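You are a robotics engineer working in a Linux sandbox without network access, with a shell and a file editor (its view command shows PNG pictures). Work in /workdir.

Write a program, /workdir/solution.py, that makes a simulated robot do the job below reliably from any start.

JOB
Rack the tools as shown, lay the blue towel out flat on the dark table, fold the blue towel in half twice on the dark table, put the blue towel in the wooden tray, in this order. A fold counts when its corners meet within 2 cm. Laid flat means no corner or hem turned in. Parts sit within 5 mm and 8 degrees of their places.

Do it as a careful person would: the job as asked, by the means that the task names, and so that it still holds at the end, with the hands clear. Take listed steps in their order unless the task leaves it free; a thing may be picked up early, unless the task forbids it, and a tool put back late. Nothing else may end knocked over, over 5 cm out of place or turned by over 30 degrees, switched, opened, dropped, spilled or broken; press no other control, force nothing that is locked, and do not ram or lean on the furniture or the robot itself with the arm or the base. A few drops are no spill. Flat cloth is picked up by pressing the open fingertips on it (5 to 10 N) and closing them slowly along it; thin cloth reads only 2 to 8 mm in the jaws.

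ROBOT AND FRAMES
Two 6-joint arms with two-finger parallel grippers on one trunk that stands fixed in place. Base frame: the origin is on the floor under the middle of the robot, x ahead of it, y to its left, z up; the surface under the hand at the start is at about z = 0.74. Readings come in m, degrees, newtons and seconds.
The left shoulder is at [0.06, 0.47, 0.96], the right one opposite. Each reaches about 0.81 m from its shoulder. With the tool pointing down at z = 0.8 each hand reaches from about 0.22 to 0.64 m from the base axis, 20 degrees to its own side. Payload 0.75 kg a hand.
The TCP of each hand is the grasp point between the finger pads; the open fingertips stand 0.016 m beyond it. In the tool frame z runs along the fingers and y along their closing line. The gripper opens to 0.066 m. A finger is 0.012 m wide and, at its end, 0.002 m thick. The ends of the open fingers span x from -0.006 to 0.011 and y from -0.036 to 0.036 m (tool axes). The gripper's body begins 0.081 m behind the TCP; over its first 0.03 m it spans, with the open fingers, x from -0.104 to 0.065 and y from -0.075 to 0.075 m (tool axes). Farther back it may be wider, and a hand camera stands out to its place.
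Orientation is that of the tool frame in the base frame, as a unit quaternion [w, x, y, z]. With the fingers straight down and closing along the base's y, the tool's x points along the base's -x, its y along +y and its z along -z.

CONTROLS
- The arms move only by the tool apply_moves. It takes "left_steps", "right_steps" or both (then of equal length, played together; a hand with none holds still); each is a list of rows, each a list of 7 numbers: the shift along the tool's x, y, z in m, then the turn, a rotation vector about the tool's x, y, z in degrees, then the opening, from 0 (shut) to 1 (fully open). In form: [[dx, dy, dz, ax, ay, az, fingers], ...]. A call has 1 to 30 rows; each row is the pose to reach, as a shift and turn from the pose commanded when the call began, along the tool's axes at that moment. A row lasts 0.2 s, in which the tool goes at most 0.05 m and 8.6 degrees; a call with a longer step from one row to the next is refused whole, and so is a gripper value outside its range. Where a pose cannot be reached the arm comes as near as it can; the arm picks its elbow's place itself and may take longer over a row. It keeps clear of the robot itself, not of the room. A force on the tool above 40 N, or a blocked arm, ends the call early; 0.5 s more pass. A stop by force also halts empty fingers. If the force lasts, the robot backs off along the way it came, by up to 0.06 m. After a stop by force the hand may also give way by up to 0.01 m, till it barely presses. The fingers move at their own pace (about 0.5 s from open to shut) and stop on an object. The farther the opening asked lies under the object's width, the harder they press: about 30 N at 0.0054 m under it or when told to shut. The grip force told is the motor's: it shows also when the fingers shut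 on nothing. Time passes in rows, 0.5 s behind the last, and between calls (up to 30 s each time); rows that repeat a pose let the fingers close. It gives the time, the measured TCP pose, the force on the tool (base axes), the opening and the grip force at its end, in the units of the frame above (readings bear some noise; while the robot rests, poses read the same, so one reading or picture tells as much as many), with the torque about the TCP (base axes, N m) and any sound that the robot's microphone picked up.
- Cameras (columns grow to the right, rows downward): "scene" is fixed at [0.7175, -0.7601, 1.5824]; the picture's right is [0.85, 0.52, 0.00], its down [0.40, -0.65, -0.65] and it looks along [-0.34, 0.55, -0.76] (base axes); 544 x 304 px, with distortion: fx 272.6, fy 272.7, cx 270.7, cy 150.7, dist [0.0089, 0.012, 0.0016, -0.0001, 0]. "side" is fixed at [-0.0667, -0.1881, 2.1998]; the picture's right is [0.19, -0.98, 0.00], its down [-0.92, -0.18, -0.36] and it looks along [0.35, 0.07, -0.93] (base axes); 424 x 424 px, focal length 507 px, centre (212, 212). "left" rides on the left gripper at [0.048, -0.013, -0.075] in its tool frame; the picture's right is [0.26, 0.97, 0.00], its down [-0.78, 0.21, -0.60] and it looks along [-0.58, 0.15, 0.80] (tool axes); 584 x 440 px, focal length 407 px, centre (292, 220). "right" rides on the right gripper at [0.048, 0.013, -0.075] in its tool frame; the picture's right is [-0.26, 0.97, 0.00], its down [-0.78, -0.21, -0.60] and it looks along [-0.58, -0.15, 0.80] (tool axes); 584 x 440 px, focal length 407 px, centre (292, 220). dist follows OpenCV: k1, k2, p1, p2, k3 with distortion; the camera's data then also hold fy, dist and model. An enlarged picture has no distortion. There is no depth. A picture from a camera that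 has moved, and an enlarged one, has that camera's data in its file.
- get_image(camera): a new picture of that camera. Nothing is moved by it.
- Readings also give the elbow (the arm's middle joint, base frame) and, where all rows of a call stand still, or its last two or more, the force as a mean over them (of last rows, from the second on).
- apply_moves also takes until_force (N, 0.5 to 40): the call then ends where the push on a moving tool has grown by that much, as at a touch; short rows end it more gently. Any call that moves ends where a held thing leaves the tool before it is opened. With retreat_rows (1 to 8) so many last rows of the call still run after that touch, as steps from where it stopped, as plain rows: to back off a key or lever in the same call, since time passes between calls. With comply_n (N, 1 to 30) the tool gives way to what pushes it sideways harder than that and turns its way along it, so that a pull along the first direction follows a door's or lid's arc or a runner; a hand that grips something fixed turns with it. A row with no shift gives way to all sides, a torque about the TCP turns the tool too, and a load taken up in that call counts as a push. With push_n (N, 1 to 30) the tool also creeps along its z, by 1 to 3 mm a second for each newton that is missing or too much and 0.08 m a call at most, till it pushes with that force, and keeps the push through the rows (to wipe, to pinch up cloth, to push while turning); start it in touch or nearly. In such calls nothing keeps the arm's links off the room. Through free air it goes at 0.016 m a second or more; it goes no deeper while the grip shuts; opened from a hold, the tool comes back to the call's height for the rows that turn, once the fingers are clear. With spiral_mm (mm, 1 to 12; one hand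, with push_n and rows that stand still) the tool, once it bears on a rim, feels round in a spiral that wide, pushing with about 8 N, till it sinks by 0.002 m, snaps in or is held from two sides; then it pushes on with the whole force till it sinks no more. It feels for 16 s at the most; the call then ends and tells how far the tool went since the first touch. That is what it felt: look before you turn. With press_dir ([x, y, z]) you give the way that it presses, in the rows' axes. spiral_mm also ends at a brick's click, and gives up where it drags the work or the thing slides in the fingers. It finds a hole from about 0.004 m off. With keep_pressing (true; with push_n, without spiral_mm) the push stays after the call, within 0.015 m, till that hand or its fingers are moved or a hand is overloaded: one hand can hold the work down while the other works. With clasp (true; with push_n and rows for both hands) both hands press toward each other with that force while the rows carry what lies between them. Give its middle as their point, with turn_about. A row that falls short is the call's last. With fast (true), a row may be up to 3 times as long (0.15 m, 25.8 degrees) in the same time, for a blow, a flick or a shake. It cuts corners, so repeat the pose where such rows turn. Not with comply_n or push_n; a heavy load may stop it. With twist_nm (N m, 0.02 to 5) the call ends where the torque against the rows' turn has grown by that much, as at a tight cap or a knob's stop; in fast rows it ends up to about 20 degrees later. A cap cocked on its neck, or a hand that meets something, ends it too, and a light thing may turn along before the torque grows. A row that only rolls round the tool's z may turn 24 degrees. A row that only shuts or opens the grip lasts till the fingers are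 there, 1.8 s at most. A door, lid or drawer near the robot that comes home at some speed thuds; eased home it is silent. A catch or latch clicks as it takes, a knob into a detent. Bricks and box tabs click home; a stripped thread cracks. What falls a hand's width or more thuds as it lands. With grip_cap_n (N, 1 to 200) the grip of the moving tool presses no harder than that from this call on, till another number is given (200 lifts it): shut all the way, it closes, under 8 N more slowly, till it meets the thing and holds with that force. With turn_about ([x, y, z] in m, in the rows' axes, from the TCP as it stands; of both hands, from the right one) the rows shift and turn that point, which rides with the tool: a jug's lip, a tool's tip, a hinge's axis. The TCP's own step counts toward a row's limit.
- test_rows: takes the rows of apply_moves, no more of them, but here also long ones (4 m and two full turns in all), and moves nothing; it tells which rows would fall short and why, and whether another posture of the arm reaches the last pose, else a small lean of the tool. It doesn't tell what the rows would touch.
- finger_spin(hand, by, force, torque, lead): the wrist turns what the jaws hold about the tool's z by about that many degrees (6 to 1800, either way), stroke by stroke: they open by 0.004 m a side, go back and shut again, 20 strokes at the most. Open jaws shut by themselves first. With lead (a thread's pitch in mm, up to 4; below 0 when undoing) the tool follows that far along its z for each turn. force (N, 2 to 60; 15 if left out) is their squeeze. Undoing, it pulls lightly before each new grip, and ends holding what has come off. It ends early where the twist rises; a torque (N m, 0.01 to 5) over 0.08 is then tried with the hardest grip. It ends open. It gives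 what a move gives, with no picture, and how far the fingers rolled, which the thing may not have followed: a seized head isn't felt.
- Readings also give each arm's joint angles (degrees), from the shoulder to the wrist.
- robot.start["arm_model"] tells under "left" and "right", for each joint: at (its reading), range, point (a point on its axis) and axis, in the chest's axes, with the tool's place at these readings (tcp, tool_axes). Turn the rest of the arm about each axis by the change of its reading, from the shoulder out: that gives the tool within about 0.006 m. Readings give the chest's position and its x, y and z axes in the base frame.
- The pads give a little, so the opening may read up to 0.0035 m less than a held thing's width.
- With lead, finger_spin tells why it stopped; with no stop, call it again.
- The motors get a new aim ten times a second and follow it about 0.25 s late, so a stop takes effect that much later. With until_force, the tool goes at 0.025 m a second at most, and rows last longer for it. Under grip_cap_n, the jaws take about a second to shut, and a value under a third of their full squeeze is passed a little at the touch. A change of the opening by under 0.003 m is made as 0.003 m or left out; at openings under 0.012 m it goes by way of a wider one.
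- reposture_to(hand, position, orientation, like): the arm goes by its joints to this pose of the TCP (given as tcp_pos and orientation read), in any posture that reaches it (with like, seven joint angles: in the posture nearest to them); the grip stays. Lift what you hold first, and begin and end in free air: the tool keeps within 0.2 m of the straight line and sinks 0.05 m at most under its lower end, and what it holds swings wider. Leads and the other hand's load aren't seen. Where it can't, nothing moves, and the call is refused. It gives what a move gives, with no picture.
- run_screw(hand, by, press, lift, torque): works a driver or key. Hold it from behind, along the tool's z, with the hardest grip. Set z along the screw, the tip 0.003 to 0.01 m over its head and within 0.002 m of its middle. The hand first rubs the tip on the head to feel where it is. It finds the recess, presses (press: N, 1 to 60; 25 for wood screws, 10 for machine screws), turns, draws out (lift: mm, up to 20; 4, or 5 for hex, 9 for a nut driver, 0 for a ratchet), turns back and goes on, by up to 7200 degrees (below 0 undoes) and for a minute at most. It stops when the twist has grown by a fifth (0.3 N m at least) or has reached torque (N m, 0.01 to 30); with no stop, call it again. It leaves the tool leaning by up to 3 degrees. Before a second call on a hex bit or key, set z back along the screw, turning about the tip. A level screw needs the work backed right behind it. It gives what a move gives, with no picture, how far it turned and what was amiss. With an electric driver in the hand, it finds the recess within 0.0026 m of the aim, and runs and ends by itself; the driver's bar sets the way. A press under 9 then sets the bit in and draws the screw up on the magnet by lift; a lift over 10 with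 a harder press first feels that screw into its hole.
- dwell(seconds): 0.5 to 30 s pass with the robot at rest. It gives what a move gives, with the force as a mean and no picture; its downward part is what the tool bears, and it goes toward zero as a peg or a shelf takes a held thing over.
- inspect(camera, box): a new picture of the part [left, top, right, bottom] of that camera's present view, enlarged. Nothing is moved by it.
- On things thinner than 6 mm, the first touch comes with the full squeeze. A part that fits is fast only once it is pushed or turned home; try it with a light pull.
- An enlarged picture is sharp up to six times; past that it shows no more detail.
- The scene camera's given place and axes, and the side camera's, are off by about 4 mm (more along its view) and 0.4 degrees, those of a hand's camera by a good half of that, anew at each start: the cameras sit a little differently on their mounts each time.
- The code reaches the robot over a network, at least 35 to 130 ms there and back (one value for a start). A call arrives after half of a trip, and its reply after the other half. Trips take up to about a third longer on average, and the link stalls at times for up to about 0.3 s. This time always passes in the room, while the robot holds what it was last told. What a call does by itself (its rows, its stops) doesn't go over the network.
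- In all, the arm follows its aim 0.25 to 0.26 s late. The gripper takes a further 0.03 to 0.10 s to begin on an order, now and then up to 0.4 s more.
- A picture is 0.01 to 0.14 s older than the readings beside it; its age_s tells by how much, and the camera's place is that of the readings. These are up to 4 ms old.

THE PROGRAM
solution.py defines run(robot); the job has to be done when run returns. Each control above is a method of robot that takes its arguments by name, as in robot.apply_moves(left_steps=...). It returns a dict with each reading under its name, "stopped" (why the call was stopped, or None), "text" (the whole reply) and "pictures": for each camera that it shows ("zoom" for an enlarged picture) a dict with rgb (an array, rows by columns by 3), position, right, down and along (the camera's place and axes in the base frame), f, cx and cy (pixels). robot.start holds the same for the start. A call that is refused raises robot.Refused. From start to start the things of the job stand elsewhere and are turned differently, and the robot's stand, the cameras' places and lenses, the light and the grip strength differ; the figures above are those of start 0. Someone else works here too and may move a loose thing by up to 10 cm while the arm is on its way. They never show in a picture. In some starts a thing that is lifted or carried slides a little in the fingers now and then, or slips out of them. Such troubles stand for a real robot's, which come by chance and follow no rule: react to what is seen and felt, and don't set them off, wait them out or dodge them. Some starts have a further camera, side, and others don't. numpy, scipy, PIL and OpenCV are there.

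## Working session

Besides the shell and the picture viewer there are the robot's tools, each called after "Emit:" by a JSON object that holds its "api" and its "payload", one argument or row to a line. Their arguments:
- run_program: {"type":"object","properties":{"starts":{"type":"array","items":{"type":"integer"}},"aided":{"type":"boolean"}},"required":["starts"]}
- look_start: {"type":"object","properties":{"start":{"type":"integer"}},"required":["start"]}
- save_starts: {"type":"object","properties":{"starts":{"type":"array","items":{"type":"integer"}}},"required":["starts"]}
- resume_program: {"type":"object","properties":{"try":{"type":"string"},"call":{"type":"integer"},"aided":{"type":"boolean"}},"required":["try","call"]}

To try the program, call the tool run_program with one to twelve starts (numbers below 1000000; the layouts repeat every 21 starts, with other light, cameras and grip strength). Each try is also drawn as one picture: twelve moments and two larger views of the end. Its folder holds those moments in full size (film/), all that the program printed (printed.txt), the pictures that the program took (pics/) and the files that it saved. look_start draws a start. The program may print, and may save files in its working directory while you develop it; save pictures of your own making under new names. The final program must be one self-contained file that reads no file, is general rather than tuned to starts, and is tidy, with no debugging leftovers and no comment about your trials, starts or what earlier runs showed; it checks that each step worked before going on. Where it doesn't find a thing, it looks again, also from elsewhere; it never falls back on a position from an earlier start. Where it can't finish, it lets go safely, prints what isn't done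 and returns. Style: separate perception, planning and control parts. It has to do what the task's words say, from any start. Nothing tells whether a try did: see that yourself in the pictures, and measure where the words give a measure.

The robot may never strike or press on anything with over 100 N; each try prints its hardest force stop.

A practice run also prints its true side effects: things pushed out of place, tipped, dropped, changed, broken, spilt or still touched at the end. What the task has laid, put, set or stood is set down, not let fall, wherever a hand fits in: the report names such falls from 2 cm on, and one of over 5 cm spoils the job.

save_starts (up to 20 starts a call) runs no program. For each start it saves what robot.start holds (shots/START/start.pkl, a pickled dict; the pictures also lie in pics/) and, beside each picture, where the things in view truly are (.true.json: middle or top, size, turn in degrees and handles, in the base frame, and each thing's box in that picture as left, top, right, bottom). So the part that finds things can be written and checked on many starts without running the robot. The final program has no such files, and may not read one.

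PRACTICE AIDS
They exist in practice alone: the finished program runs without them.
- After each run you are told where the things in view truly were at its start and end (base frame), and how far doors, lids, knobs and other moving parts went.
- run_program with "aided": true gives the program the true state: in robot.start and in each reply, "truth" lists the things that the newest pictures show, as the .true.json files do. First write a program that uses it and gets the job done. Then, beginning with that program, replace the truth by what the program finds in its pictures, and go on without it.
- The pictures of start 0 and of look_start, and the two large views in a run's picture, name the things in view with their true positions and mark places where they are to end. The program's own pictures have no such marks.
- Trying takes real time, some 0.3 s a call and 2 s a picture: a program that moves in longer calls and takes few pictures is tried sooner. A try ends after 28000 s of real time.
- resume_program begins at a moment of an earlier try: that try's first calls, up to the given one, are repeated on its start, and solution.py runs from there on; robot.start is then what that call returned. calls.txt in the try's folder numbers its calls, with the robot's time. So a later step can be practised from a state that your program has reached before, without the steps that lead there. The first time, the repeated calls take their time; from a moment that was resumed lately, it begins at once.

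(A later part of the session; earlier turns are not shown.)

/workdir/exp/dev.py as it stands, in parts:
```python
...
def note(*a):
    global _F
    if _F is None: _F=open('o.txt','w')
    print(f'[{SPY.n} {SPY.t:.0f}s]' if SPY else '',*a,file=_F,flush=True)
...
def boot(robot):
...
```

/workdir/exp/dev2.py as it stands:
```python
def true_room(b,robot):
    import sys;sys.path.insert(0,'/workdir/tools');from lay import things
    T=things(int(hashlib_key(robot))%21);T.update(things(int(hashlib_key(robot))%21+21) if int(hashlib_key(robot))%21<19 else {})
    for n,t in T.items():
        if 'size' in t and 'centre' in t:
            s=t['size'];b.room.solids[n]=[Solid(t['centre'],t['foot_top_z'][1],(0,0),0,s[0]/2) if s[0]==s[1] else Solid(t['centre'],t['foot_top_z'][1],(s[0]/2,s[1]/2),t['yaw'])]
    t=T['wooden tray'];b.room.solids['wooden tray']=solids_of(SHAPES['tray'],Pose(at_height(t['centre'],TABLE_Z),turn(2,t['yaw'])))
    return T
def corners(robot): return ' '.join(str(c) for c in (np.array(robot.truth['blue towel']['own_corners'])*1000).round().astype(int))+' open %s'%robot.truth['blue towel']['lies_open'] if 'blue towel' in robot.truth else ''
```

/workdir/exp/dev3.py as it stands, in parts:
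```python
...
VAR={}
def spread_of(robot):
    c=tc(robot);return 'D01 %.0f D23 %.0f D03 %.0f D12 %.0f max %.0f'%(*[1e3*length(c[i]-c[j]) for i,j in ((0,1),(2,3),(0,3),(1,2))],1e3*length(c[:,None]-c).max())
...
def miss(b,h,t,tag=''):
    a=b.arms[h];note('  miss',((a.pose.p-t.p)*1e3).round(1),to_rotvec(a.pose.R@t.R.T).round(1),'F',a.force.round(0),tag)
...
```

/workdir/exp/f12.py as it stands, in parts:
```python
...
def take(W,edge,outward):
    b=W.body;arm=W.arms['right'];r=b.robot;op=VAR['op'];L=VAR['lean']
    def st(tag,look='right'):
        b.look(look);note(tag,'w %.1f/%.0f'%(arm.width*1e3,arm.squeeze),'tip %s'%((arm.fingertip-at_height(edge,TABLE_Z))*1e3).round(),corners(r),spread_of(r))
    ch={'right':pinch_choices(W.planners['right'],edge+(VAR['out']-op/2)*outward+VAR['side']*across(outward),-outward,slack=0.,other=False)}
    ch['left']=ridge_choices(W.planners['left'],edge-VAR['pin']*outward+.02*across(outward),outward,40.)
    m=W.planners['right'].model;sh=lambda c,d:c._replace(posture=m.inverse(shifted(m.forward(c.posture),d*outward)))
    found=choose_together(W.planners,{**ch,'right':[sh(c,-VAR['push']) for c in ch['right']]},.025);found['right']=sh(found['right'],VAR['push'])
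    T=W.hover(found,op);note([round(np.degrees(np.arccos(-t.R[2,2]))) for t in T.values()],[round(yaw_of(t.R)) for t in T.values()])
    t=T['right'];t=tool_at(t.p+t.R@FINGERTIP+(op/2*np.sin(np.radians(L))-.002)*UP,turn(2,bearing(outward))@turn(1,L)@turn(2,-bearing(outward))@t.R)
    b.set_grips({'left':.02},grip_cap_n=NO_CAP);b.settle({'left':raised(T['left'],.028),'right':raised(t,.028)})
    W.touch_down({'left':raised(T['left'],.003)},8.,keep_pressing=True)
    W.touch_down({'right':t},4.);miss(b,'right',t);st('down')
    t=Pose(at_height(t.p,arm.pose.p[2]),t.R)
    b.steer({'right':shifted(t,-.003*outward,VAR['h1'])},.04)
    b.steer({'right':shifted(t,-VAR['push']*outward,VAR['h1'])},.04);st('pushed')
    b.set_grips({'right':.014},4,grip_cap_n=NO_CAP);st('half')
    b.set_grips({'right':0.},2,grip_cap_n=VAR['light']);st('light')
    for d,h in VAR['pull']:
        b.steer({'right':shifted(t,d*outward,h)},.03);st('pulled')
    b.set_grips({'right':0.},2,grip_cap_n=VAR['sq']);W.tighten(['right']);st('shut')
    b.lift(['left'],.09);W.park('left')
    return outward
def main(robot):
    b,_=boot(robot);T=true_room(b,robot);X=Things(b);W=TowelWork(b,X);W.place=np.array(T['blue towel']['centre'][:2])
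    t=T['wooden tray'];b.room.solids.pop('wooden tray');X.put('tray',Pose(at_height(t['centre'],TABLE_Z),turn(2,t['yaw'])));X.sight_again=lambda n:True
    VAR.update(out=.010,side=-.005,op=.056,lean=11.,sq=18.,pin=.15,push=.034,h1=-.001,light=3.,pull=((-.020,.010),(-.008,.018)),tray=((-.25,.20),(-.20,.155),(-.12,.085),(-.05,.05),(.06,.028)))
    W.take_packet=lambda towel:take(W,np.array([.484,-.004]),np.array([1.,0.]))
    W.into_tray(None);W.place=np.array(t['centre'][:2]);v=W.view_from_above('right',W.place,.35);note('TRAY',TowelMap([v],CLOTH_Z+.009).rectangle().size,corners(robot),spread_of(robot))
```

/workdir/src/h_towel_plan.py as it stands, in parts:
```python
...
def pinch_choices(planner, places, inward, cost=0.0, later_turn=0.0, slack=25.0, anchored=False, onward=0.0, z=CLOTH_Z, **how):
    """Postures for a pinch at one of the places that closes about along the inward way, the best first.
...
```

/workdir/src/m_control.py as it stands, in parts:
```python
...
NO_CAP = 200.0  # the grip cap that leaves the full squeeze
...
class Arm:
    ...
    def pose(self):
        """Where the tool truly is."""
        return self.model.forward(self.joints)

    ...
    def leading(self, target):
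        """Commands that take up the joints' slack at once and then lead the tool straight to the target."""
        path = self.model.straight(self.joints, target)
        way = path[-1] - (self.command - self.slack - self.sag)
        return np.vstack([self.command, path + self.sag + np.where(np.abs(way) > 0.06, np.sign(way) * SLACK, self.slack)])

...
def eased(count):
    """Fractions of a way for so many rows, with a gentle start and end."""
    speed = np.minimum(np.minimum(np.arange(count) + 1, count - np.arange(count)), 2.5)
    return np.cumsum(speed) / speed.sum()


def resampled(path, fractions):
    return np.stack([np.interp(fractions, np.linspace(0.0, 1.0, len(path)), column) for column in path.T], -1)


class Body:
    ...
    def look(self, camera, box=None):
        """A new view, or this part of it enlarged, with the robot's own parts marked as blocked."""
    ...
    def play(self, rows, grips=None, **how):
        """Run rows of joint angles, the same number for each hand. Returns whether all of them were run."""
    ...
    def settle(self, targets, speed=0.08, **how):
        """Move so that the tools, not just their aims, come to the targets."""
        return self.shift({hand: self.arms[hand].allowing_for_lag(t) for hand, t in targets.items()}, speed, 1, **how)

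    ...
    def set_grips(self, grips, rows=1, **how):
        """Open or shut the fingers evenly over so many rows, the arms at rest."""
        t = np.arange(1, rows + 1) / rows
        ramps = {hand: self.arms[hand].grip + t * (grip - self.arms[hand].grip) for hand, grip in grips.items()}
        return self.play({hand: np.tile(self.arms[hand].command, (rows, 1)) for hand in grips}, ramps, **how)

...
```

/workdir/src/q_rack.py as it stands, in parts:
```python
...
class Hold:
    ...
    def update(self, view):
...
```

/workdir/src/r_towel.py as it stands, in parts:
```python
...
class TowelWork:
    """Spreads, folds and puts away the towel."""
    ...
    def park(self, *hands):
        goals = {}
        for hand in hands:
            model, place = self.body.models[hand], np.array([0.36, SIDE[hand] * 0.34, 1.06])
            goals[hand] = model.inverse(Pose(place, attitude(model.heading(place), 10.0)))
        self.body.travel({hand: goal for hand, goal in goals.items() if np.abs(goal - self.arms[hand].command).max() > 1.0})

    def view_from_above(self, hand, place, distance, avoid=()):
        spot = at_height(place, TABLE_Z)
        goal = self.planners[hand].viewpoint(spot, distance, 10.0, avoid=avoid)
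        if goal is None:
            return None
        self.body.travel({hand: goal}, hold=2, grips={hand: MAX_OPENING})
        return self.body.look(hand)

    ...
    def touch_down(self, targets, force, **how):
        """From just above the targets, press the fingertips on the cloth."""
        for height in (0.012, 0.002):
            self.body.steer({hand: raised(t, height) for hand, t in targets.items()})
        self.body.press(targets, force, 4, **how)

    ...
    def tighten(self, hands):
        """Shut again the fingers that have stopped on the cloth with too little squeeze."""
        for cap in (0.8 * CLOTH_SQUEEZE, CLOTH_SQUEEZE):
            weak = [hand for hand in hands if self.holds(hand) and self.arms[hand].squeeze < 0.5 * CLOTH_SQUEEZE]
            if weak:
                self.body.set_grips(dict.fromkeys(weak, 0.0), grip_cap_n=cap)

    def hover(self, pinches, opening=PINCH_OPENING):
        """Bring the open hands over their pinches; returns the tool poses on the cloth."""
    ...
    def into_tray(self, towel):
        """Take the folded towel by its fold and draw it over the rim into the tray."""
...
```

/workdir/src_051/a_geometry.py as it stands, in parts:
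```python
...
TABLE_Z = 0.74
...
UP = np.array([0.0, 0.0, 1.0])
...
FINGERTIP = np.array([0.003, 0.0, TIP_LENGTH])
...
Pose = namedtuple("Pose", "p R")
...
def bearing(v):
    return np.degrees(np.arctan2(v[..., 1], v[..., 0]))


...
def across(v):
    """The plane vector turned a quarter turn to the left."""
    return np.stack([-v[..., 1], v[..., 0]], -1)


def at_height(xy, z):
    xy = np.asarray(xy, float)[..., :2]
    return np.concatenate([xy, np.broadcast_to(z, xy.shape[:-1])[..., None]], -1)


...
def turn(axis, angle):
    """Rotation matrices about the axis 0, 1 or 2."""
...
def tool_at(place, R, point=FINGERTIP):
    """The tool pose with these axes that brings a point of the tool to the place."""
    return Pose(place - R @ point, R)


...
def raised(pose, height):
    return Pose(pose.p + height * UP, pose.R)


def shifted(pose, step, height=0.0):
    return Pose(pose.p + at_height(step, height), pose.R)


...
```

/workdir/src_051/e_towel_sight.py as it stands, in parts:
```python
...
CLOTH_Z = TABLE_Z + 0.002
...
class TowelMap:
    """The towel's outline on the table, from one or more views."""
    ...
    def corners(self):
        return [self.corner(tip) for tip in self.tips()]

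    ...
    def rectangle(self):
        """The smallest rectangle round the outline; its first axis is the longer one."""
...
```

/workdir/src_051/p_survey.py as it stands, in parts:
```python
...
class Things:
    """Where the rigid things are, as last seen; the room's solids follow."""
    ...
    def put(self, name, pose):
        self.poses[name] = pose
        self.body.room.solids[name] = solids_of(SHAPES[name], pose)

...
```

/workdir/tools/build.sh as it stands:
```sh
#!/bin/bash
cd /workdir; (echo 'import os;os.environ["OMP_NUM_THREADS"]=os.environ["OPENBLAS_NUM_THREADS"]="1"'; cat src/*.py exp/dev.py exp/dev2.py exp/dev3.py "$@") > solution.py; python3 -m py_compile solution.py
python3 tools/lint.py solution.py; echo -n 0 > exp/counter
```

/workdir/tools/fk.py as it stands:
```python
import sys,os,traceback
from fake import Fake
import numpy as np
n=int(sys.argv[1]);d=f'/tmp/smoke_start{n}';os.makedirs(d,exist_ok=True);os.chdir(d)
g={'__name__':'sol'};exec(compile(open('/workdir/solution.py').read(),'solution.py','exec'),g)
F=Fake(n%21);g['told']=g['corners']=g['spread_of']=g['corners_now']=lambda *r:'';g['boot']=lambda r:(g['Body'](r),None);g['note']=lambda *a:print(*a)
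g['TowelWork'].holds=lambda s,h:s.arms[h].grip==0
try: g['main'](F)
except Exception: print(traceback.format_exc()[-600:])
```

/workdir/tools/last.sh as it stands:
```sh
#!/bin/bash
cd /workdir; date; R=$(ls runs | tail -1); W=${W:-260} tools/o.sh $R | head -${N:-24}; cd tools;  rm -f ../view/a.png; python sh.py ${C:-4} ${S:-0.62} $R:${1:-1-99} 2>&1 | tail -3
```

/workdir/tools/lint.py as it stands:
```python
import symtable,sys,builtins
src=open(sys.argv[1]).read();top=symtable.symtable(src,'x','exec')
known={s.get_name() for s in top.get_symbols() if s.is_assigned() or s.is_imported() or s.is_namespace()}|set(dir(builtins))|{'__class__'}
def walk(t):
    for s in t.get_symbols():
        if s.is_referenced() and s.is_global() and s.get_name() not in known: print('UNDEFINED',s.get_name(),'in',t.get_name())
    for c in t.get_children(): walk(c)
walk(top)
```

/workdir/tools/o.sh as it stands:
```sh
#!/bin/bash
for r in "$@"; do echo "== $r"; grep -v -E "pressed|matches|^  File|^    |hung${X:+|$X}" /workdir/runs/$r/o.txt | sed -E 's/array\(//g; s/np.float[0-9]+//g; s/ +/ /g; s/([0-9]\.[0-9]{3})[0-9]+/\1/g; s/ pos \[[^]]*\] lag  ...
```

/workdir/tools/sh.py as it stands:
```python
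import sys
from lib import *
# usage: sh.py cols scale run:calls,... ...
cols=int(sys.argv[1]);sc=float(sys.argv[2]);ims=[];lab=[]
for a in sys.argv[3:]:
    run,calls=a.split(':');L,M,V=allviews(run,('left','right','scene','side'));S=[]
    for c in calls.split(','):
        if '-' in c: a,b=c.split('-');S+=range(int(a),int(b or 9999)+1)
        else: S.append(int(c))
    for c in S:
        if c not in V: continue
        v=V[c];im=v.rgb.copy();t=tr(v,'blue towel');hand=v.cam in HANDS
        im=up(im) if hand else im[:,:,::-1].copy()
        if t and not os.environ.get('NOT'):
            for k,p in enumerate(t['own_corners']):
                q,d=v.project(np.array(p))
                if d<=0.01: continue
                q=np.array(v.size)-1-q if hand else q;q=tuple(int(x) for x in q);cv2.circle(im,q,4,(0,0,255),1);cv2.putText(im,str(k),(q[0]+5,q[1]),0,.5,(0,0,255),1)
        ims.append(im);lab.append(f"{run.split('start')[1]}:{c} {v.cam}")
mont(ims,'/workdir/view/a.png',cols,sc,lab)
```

```bash
/workdir/tools/last.sh
```

```text
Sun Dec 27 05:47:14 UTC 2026
== 063_start98
[0 319s] tray est-true [0. 0. 0.] tilt .0/0
[4 326s] [33 30] [0 90]
[12 335s] miss [1.3 .6 3.1] [.4 -.1 -.1] F [-8. -8. 7.] 
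[13 335s] down w 54.7/0 tip [-17. -8. 8.] [308 -94 745] [309 -86 743] [308 -89] [311 -90] open .27 D01 8 D23 3 D03 6 D12 3 max 8
[16 339s] pushed w 55.5/0 tip [-53. -10. 11.] [308 -94 745] [309 -87 743] [308 -89] [311 -91] open .24 D01 7 D23 4 D03 6 D12 2 max 7
[18 340s] half w 14.1/1 tip [-53. -9. 12.] [305 -94 745] [307 -86 743] [306 -89] [309 -91] open .23 D01 8 D23 4 D03 6 D12 3 max 8
[20 342s] light w 6.1/4 tip [-54. -9. 13.] [312 -94 745] [313 -86 744] [309 -90] [311 -91] open .22 D01 8 D23 2 D03 5 D12 6 max 8
[22 344s] pulled w 6.1/4 tip [-44. -5. 17.] [324 -93 746] [324 -86 744] [320 -90 743] [318 -92] open .22 D01 7 D23 3 D03 8 D12 6 max 9
[24 347s] pulled w 5.3/5 tip [-32. -2. 24.] [332 -88 746] [331 -82 744] [323 -89 743] [320 -90] open .23 D01 6 D23 4 D03 13 D12 11 max 14
[26 348s] shut w 4.2/16 tip [-33. -2. 24.] [332 -88 746] [332 -82 744] [323 -89 743] [320 -90] open .23 D01 6 D23 4 D03 13 D12 11 max 15
[33 362s] tray .003 [305 5 793] [318 14 790] [319 2 753] [318 -4 757] open .06 D01 16 D23 7 D03 39 D12 39 max 42
[36 367s] tray [300 -181 753] [306 -181 750] [302 -150 749] [302 -150 747] open .24 D01 7 D23 2 D03 32 D12 31 max 32
[41 374s] TRAY [.205 .144] [300 -180 753] [306 -180 750] [302 -149 749] [302 -150 747] open .27 D01 7 D23 2 D03 31 D12 31 max 31
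```

View /workdir/view/a.png

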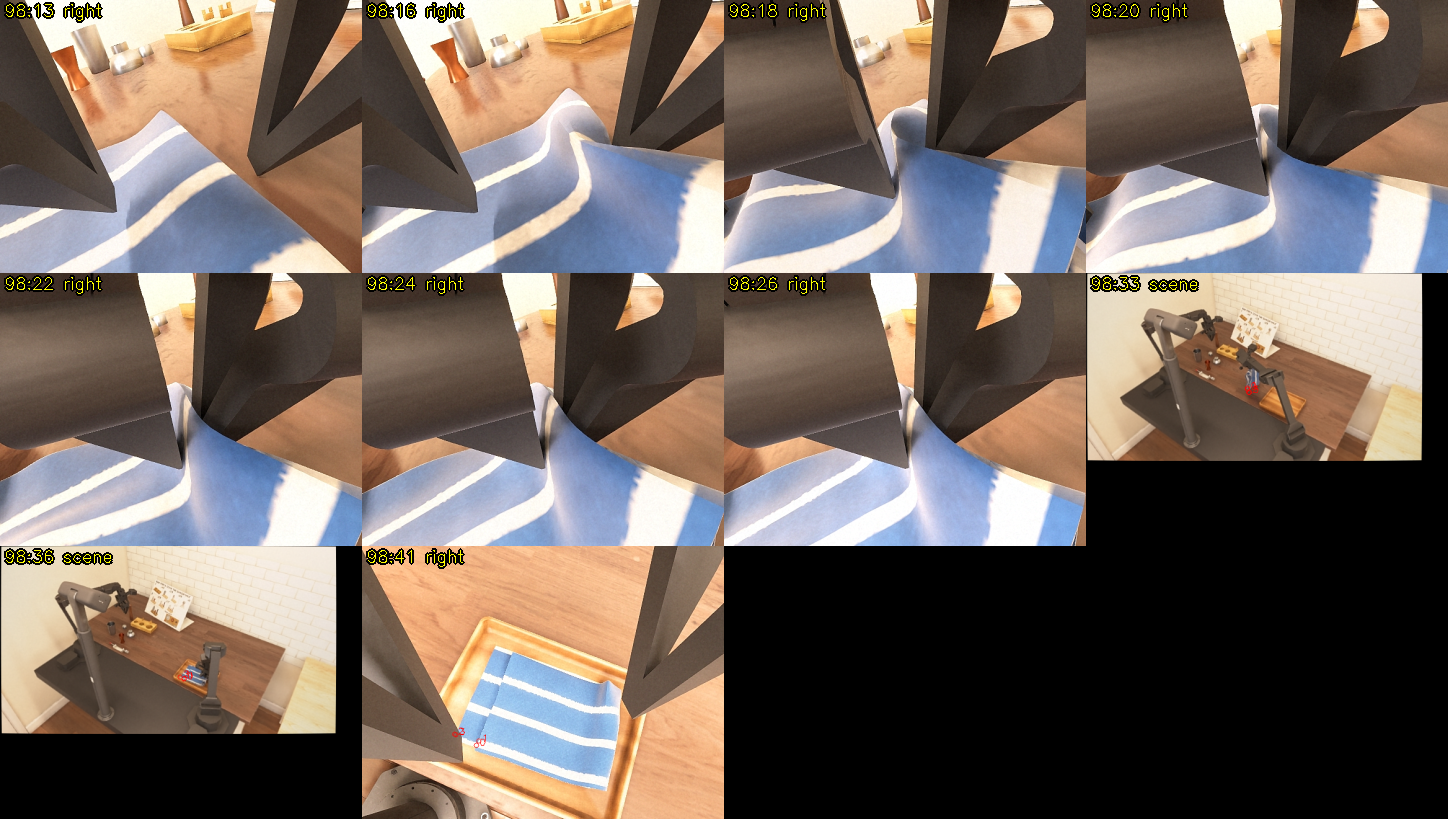

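```bash
cd /workdir; python - <<'EOF'
s=open('exp/f12.py').read()
s=s.replace("""    b.set_grips({'right':.014},4,grip_cap_n=NO_CAP);st('half')
    b.set_grips({'right':0.},2,grip_cap_n=VAR['light']);st('light')
""","""    b.set_grips({'right':VAR['gap']},4,grip_cap_n=NO_CAP);st('half')
""").replace("push=.034,h1=-.001,light=3.,pull=((-.020,.010),(-.008,.018))","push=.040,h1=-.001,gap=.0125,pull=((-.025,.003),(-.010,.005))").replace("raised(T['left'],.003)},8.,","raised(T['left'],.003)},12.,").replace("+.02*across(outward)","+.0*across(outward)")
s=s.replace("b.set_grips({'right':0.},2,grip_cap_n=VAR['sq'])","b.set_grips({'right':0.},4,grip_cap_n=VAR['sq'])").replace("pin=.15,","pin=.158,")
open('exp/f12.py','w').write(s)
EOF
tools/build.sh exp/f12.py;cd tools; python fk.py 98 2>&1 | cut -c1-200 | tail -2
```

```text
tray  
TRAY [0.1847 0.1345]  
```

Emit:
{"api": "resume_program", "payload": {
  "try": "054_start98",
  "call": 195,
  "aided": true
}}

```text
start 98: the program ran to its end; ended at 373 s after 40 calls; force stops 0; side effects: none; picture: runs/064_start98/film.png
truly, at the start (base frame, m): tool stand middle [0.61, 0.401, 0.766], turned 94.0 degrees; small shaker middle [0.394, 0.551, 0.789], turned 128.0 degrees; copper jigger middle [0.361, 0.415, 0.776], turned -30.0 degrees; walnut muddler middle [0.629, 0.554, 0.816], turned -174.0 degrees; short bar spoon middle [0.285, 0.377, 0.757], turned -90.0 degrees; strainer top middle [0.457, 0.412, 0.764], turned -64.0 degrees; shaker cap middle [0.456, 0.268, 0.751], turned 134.0 degrees; blue towel middle [0.626, -0.236, 0.76], its own corners [[0.63, -0.317, 0.744], [0.729, -0.297, 0.741], [0.647, -0.232, 0.798], [0.505, -0.258, 0.741]], 23% lying open; dark table top [0.63,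 0.1, 0.74], turned -90.0 degrees; wooden tray top [0.372, -0.237, 0.746], turned -88.0 degrees; wooden tray middle [0.372, -0.237, 0.755], turned -88.0 degrees; spoon rest middle [0.285, 0.382, 0.748], turned -90.0 degrees
truly, at the end (base frame, m): tool stand middle [0.61, 0.401, 0.766], turned 94.0 degrees; small shaker middle [0.394, 0.551, 0.789], turned 128.0 degrees; copper jigger middle [0.361, 0.415, 0.776], turned -30.0 degrees; walnut muddler middle [0.629, 0.554, 0.816], turned -174.0 degrees; short bar spoon middle [0.285, 0.377, 0.757], turned -90.0 degrees; strainer top middle [0.457, 0.412, 0.764], turned -64.0 degrees; shaker cap middle [0.505, 0.522, 0.751], turned 135.0 degrees; blue towel middle [0.37, -0.238, 0.751], its own corners [[0.288, -0.183, 0.754], [0.297, -0.177, 0.75], [0.291, -0.147, 0.749], [0.292, -0.147, 0.747]], 28% lying open; dark table top [0.63, 0.1, 0.74], turned -90.0 degrees; wooden tray top [0.372, -0.237, 0.746], turned -88.0 degrees; wooden tray middle [0.372, -0.237, 0.755], turned -88.0 degrees; spoon rest middle [0.285, 0.382, 0.748], turned -90.0 degrees
wall 167 cpu 1
```

```bash
/workdir/tools/last.sh
```

```text
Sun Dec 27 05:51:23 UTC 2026
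== 064_start98
[0 319s] tray est-true [0. 0. 0.] tilt .0/0
[4 326s] [33 36] [0 90]
[12 335s] miss [1.7 -.1 3.6] [0. -.1 0. ] F [-8. -7. 6.] 
[13 335s] down w 55.1/0 tip [-16. -9. 9.] [310 -97 745] [312 -89 743] [310 -92] [314 -93] open .27 D01 8 D23 4 D03 7 D12 4 max 8
[16 339s] pushed w 55.5/0 tip [-58. -10. 12.] [309 -97 745] [311 -90 743] [310 -93] [313 -94] open .24 D01 8 D23 3 D03 6 D12 3 max 8
[18 340s] half w 1.3/0 tip [-58. -10. 13.] [309 -97 745] [310 -90 744] [308 -93] [311 -94] open .22 D01 7 D23 3 D03 5 D12 4 max 7
[20 343s] pulled w 11.0/1 tip [-45. -7. 12.] [311 -97 745] [312 -90 744] [308 -93] [311 -94] open .23 D01 7 D23 3 D03 5 D12 5 max 7
[22 344s] pulled w 11.4/3 tip [-40. -2. 12.] [322 -95 746] [320 -89 744] [311 -92] [314 -94] open .23 D01 7 D23 4 D03 9 D12 10 max 12
[23 346s] ! {'stopped': 'stopped in row 1 R hand: the held thing L the tool; the commanded pose is now the measured one'}
[25 347s] shut w 5.3/13 tip [-35. -3. 13.] [325 -93 746] [323 -89 744] [313 -92] [316 -93] open .23 D01 5 D23 3 D03 10 D12 11 max 13
[32 361s] tray .003 [295 4 807] [310 11 798] [313 0 762] [310 -8 766] open .06 D01 19 D23 9 D03 45 D12 38 max 49
[35 367s] tray [288 -183 754] [297 -178 750] [291 -147 749] [292 -147 747] open .26 D01 11 D23 2 D03 37 D12 32 max 37
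[40 373s] TRAY [.207 .147] [288 -183 754] [297 -177 750] [291 -147 749] [292 -147 747] open .28 D01 12 D23 2 D03 37 D12 31 max 37
```

View /workdir/view/a.png

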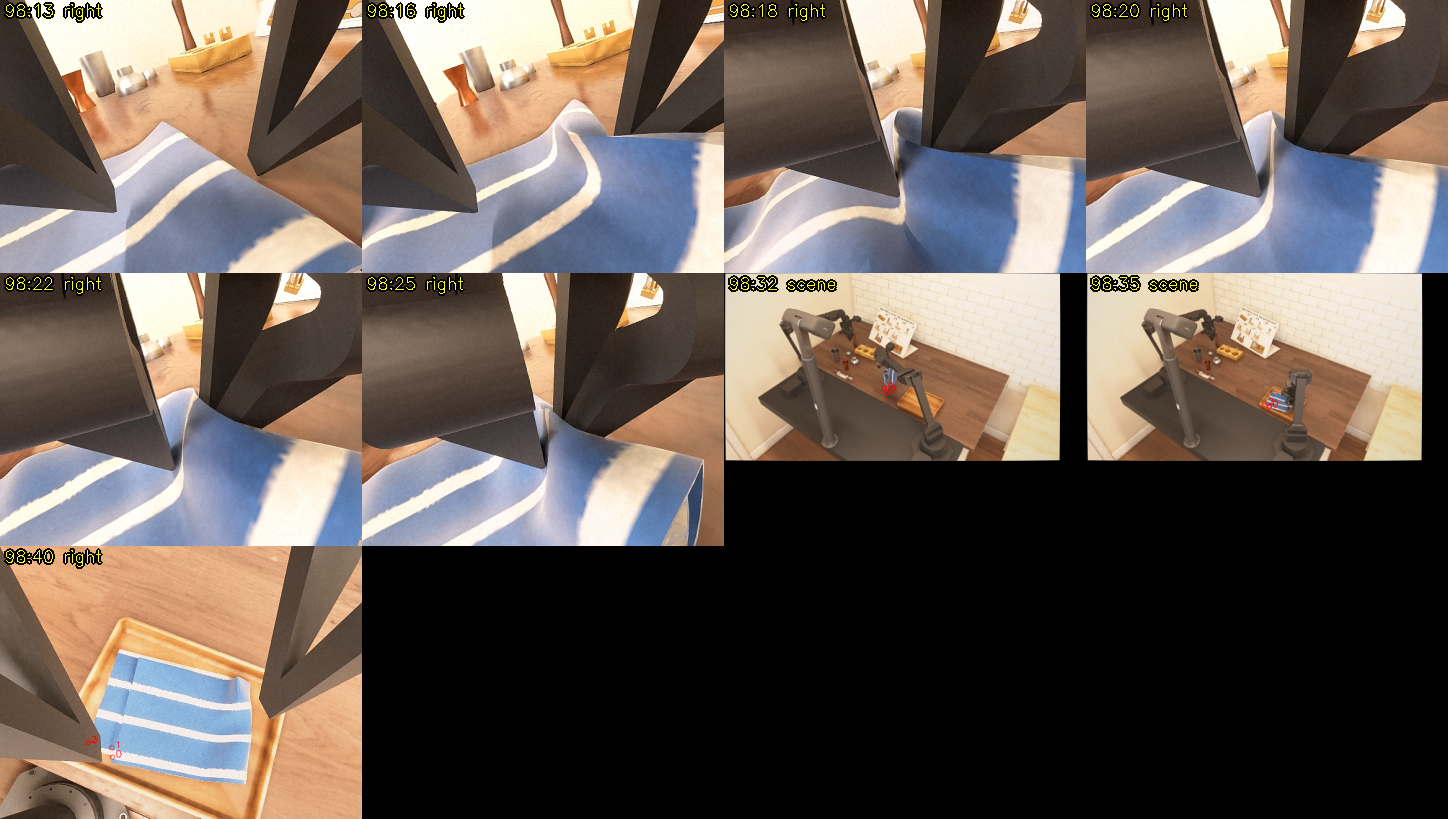

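```bash
cd /workdir; cat > exp/f13.py <<'EOF'
TMAX=520
def take(W,edge,outward):
    b=W.body;arm=W.arms['right'];r=b.robot;op=VAR['op'];L=VAR['lean']
    def st(tag,look='right'):
        b.look(look);note(tag,'w %.1f/%.0f'%(arm.width*1e3,arm.squeeze),'tip %s'%((arm.fingertip-at_height(edge,TABLE_Z))*1e3).round(),corners(r),spread_of(r))
    def sweep(target,gap,n=4):
        f=eased(n);b.play({'right':resampled(arm.leading(target),np.append(f,1.))},{'right':arm.grip+np.append(f,1.)*(gap-arm.grip)})
    W.park('left')
    ch=pinch_choices(W.planners['right'],edge+(VAR['out']-op/2)*outward+VAR['side']*across(outward),-outward,slack=0.,other=False)
    t=W.hover({'right':ch[0]},op)['right'];note(round(np.degrees(np.arccos(-t.R[2,2]))))
    t=tool_at(t.p+t.R@FINGERTIP+(op/2*np.sin(np.radians(L))+.001)*UP,turn(2,bearing(outward))@turn(1,L)@turn(2,-bearing(outward))@t.R)
    b.settle({'right':raised(t,.028)})
    W.touch_down({'right':t},4.);miss(b,'right',t);st('down')
    t=Pose(at_height(t.p,arm.pose.p[2]-op/2*np.sin(np.radians(L))),t.R)
    for x,z,gap in VAR['path']:
        sweep(shifted(t,x*outward,z+gap/2*np.sin(np.radians(L))),gap);st('step')
    b.set_grips({'right':0.},3,grip_cap_n=VAR['sq']);W.tighten(['right']);st('shut')
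    return outward
def main(robot):
    b,_=boot(robot);T=true_room(b,robot);X=Things(b);W=TowelWork(b,X);W.place=np.array(T['blue towel']['centre'][:2])
    t=T['wooden tray'];b.room.solids.pop('wooden tray');X.put('tray',Pose(at_height(t['centre'],TABLE_Z),turn(2,t['yaw'])));X.sight_again=lambda n:True
    VAR.update(out=.004,side=-.005,op=.066,lean=9.,sq=18.,path=((-.002,0.,.048),(-.004,.016,.030),(-.005,.020,.020),(-.005,.004,.018)),tray=((-.25,.21),(-.20,.165),(-.12,.09),(-.05,.05),(.07,.028)))
    W.take_packet=lambda towel:take(W,np.array([.484,-.004]),np.array([1.,0.]))
    W.into_tray(None);W.place=np.array(t['centre'][:2]);v=W.view_from_above('right',W.place,.35);note('TRAY',TowelMap([v],CLOTH_Z+.009).rectangle().size,corners(robot),spread_of(robot))
EOF
tools/build.sh exp/f13.py; cd tools; python fk.py 98 2>&1 | cut -c1-200 | tail -2
```

```text
tray  
TRAY [0.1847 0.1345]  
```

Emit:
{"api": "resume_program", "payload": {
  "try": "054_start98",
  "call": 195,
  "aided": true
}}

```text
start 98: the program ran to its end; ended at 362 s after 29 calls; force stops 0; side effects: none; picture: runs/065_start98/film.png
truly, at the start (base frame, m): tool stand middle [0.61, 0.401, 0.766], turned 94.0 degrees; small shaker middle [0.394, 0.551, 0.789], turned 128.0 degrees; copper jigger middle [0.361, 0.415, 0.776], turned -30.0 degrees; walnut muddler middle [0.629, 0.554, 0.816], turned -174.0 degrees; short bar spoon middle [0.285, 0.377, 0.757], turned -90.0 degrees; strainer top middle [0.457, 0.412, 0.764], turned -64.0 degrees; shaker cap middle [0.456, 0.268, 0.751], turned 134.0 degrees; blue towel middle [0.626, -0.236, 0.76], its own corners [[0.63, -0.317, 0.744], [0.729, -0.297, 0.741], [0.647, -0.232, 0.798], [0.505, -0.258, 0.741]],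 23% lying open; dark table top [0.63, 0.1, 0.74], turned -90.0 degrees; wooden tray top [0.372, -0.237, 0.746], turned -88.0 degrees; wooden tray middle [0.372, -0.237, 0.755], turned -88.0 degrees; spoon rest middle [0.285, 0.382, 0.748], turned -90.0 degrees
truly, at the end (base frame, m): tool stand middle [0.61, 0.401, 0.766], turned 94.0 degrees; small shaker middle [0.394, 0.551, 0.789], turned 128.0 degrees; copper jigger middle [0.361, 0.415, 0.776], turned -30.0 degrees; walnut muddler middle [0.629, 0.554, 0.816], turned -174.0 degrees; short bar spoon middle [0.285, 0.377, 0.757], turned -90.0 degrees; strainer top middle [0.457, 0.412, 0.764], turned -64.0 degrees; shaker cap middle [0.505, 0.522, 0.751], turned 135.0 degrees; blue towel middle [0.388, -0.203, 0.762], its own corners [[0.319, -0.169, 0.747], [0.411, -0.092, 0.778], [0.44, -0.099, 0.793], [0.355, -0.148, 0.75]], 28% lying open; dark table top [0.63, 0.1, 0.74], turned -90.0 degrees; wooden tray top [0.372, -0.237, 0.746], turned -88.0 degrees; wooden tray middle [0.372, -0.237, 0.755], turned -88.0 degrees; spoon rest middle [0.285, 0.382, 0.748], turned -90.0 degrees
wall 136 cpu 1
```

```bash
/workdir/tools/last.sh
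```

```text
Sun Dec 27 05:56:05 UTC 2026
== 065_start98
[0 319s] tray est-true [0. 0. 0.] tilt .0/0
[2 323s] 24
[6 328s] miss [-1.2 -1. -.4] [-.2 .4 .1] F [-4. -4. 6.] 
[7 328s] down w 65.0/0 tip [-30. -9. 8.] [306 -92 745] [308 -85 743] [307 -88] [310 -89] open .27 D01 8 D23 3 D03 6 D12 3 max 8
[9 330s] step w 48.3/0 tip [-30. -9. 11.] [306 -92 745] [308 -85 743] [307 -88] [310 -89] open .26 D01 8 D23 3 D03 6 D12 3 max 8
[11 331s] step w 3.4/0 tip [-33. -8. 21.] [307 -92 745] [308 -85 743] [307 -88] [310 -89] open .25 D01 7 D23 3 D03 6 D12 3 max 7
[13 333s] step w 19.0/0 tip [-33. -6. 28.] [307 -92 745] [308 -85 743] [307 -88] [310 -89] open .24 D01 7 D23 3 D03 6 D12 3 max 7
[15 336s] step w 17.9/0 tip [-35. -10. 7.] [304 -93 745] [305 -85 743] [304 -88] [307 -89] open .25 D01 8 D23 3 D03 6 D12 3 max 8
[17 337s] shut w 12.5/16 tip [-35. -10. 6.] [305 -92 745] [305 -85 743] [304 -88] [308 -89] open .25 D01 7 D23 4 D03 6 D12 3 max 7
[21 345s] tray .012 [340 -25 779] [404 13] [488 -23] [361 -24 759] open .16 D01 84 D23 128 D03 29 D12 91 max 153
[24 350s] tray [320 -169 747] [409 -91 778] [439 -95 793] [355 -148 751] open .28 D01 122 D23 108 D03 41 D12 34 max 147
[29 362s] TRAY [.291 .159] [319 -169 747] [411 -92 778] [440 -99 793] [355 -148 750] open .28 D01 124 D23 107 D03 42 D12 33 max 147
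```

View /workdir/view/a.png

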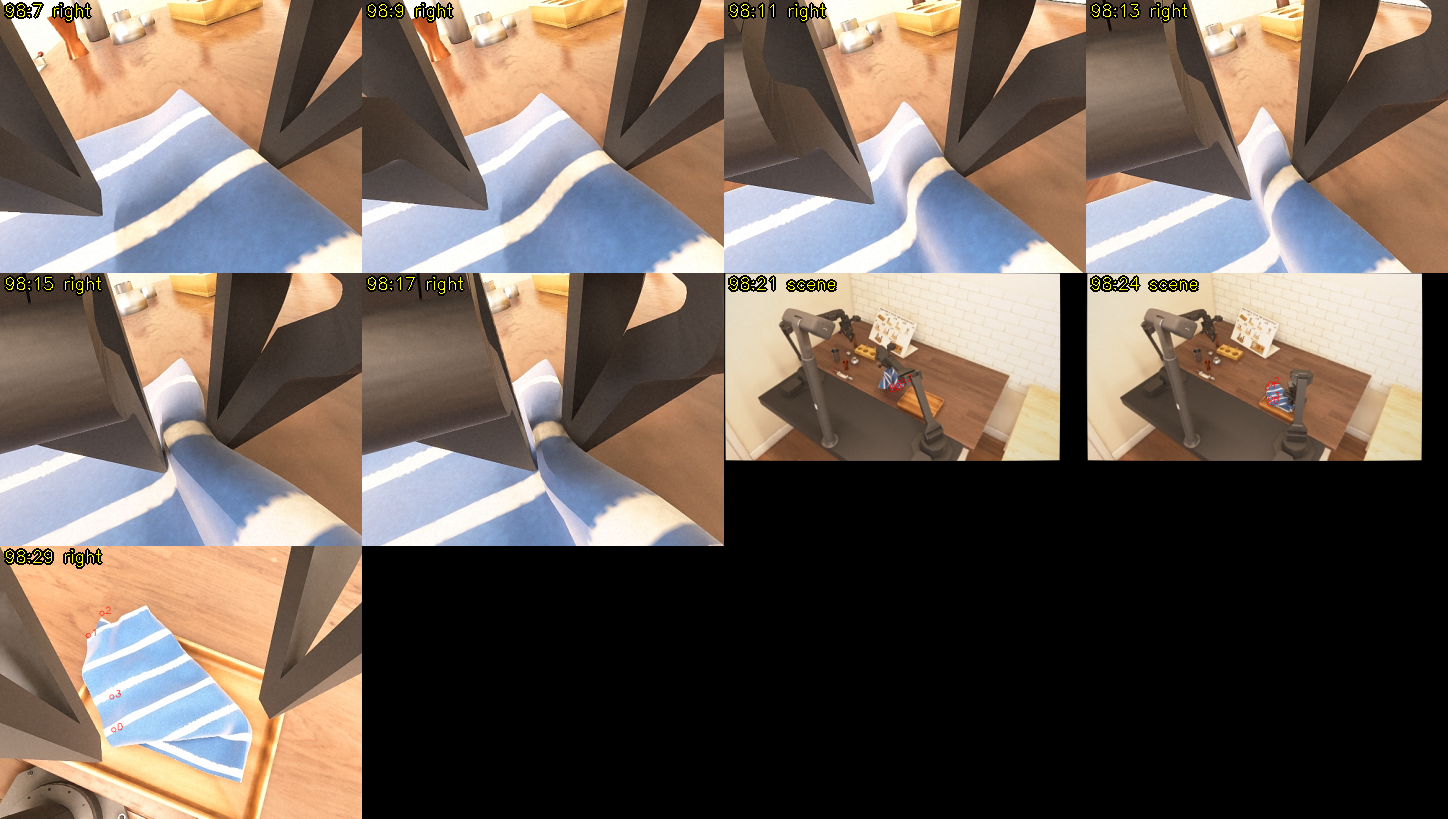

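```bash
cd /workdir; python - <<'EOF'
s=open('exp/f13.py').read()
s=s.replace("lean=9.,sq=18.,path=((-.002,0.,.048),(-.004,.016,.030),(-.005,.020,.020),(-.005,.004,.018))","lean=11.,sq=22.,path=((-.002,-.001,.048),(-.012,.018,.040),(-.027,.030,.036),(-.031,.005,.036),(-.020,.008,.014))")
open('exp/f13.py','w').write(s)
EOF
tools/build.sh exp/f13.py
```

```text
(no output)
```

Emit:
{"api": "resume_program", "payload": {
  "try": "054_start98",
  "call": 195,
  "aided": true
}}

```text
start 98: the program ran to its end; ended at 359 s after 31 calls; force stops 0; side effects: none; picture: runs/066_start98/film.png
truly, at the start (base frame, m): tool stand middle [0.61, 0.401, 0.766], turned 94.0 degrees; small shaker middle [0.394, 0.551, 0.789], turned 128.0 degrees; copper jigger middle [0.361, 0.415, 0.776], turned -30.0 degrees; walnut muddler middle [0.629, 0.554, 0.816], turned -174.0 degrees; short bar spoon middle [0.285, 0.377, 0.757], turned -90.0 degrees; strainer top middle [0.457, 0.412, 0.764], turned -64.0 degrees; shaker cap middle [0.456, 0.268, 0.751], turned 134.0 degrees; blue towel middle [0.626, -0.236, 0.76], its own corners [[0.63, -0.317, 0.744], [0.729, -0.297, 0.741], [0.647, -0.232, 0.798], [0.505, -0.258, 0.741]], 23% lying open; dark table top [0.63, 0.1, 0.74], turned -90.0 degrees; wooden tray top [0.372, -0.237, 0.746], turned -88.0 degrees; wooden tray middle [0.372, -0.237, 0.755], turned -88.0 degrees; spoon rest middle [0.285, 0.382, 0.748], turned -90.0 degrees
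truly, at the end (base frame, m): tool stand middle [0.61, 0.401, 0.766], turned 94.0 degrees; small shaker middle [0.394, 0.551, 0.789], turned 128.0 degrees; copper jigger middle [0.361, 0.415, 0.776], turned -30.0 degrees; walnut muddler middle [0.629, 0.554, 0.816], turned -174.0 degrees; short bar spoon middle [0.285, 0.377, 0.757], turned -90.0 degrees; strainer top middle [0.457, 0.412, 0.764], turned -64.0 degrees; shaker cap middle [0.505, 0.522, 0.751], turned 135.0 degrees; blue towel middle [0.376, -0.253, 0.75], its own corners [[0.304, -0.169, 0.751], [0.31, -0.171, 0.75], [0.304, -0.17, 0.748], [0.3, -0.174, 0.747]], 27% lying open; dark table top [0.63, 0.1, 0.74], turned -90.0 degrees; wooden tray top [0.372, -0.237, 0.746], turned -88.0 degrees; wooden tray middle [0.372, -0.237, 0.755], turned -88.0 degrees; spoon rest middle [0.285, 0.382, 0.748], turned -90.0 degrees
wall 152 cpu 1
```

```bash
/workdir/tools/last.sh
```

```text
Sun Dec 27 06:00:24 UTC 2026
== 066_start98
[0 319s] tray est-true [0. 0. 0.] tilt .0/0
[2 324s] 24
[6 328s] miss [-.2 -.7 -.5] [.3 -.1 -.2] F [-2. -2. 6.] 
[7 328s] down w 64.6/0 tip [-29. -9. 9.] [306 -92 745] [308 -85 743] [307 -88] [310 -89] open .27 D01 8 D23 3 D03 6 D12 3 max 8
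[9 330s] step w 47.9/0 tip [-31. -11. 9.] [306 -92 745] [308 -85 743] [307 -88] [310 -89] open .26 D01 8 D23 3 D03 6 D12 3 max 8
[11 331s] step w 41.0/0 tip [-40. -8. 25.] [307 -92 745] [308 -85 743] [307 -88] [310 -89] open .25 D01 7 D23 3 D03 6 D12 3 max 7
[13 333s] step w 35.0/0 tip [-57. -6. 36.] [307 -92 745] [308 -85 743] [307 -88] [310 -89] open .22 D01 7 D23 3 D03 6 D12 3 max 7
[15 335s] step w 35.0/0 tip [-59. -8. 14.] [306 -92 745] [308 -85 743] [307 -88] [310 -89] open .22 D01 8 D23 3 D03 6 D12 3 max 8
[17 336s] step w 13.7/0 tip [-48. -8. 13.] [304 -92 745] [306 -85 743] [305 -88] [309 -89] open .23 D01 8 D23 4 D03 7 D12 3 max 8
[19 339s] shut w 4.9/19 tip [-48. -9. 13.] [302 -91 745] [304 -85 743] [303 -88] [307 -89] open .23 D01 7 D23 4 D03 7 D12 3 max 7
[23 346s] tray .004 [311 16 781] [321 21 783] [320 9 776] [313 1 780] open .06 D01 11 D23 11 D03 15 D12 14 max 22
[26 352s] tray [305 -167 751] [310 -171 750] [304 -170 748] [300 -174 747] open .22 D01 6 D23 6 D03 9 D12 6 max 11
[31 359s] TRAY [.191 .145] [304 -169 751] [310 -171 750] [304 -170 748] [300 -174 747] open .27 D01 6 D23 6 D03 8 D12 6 max 11
```

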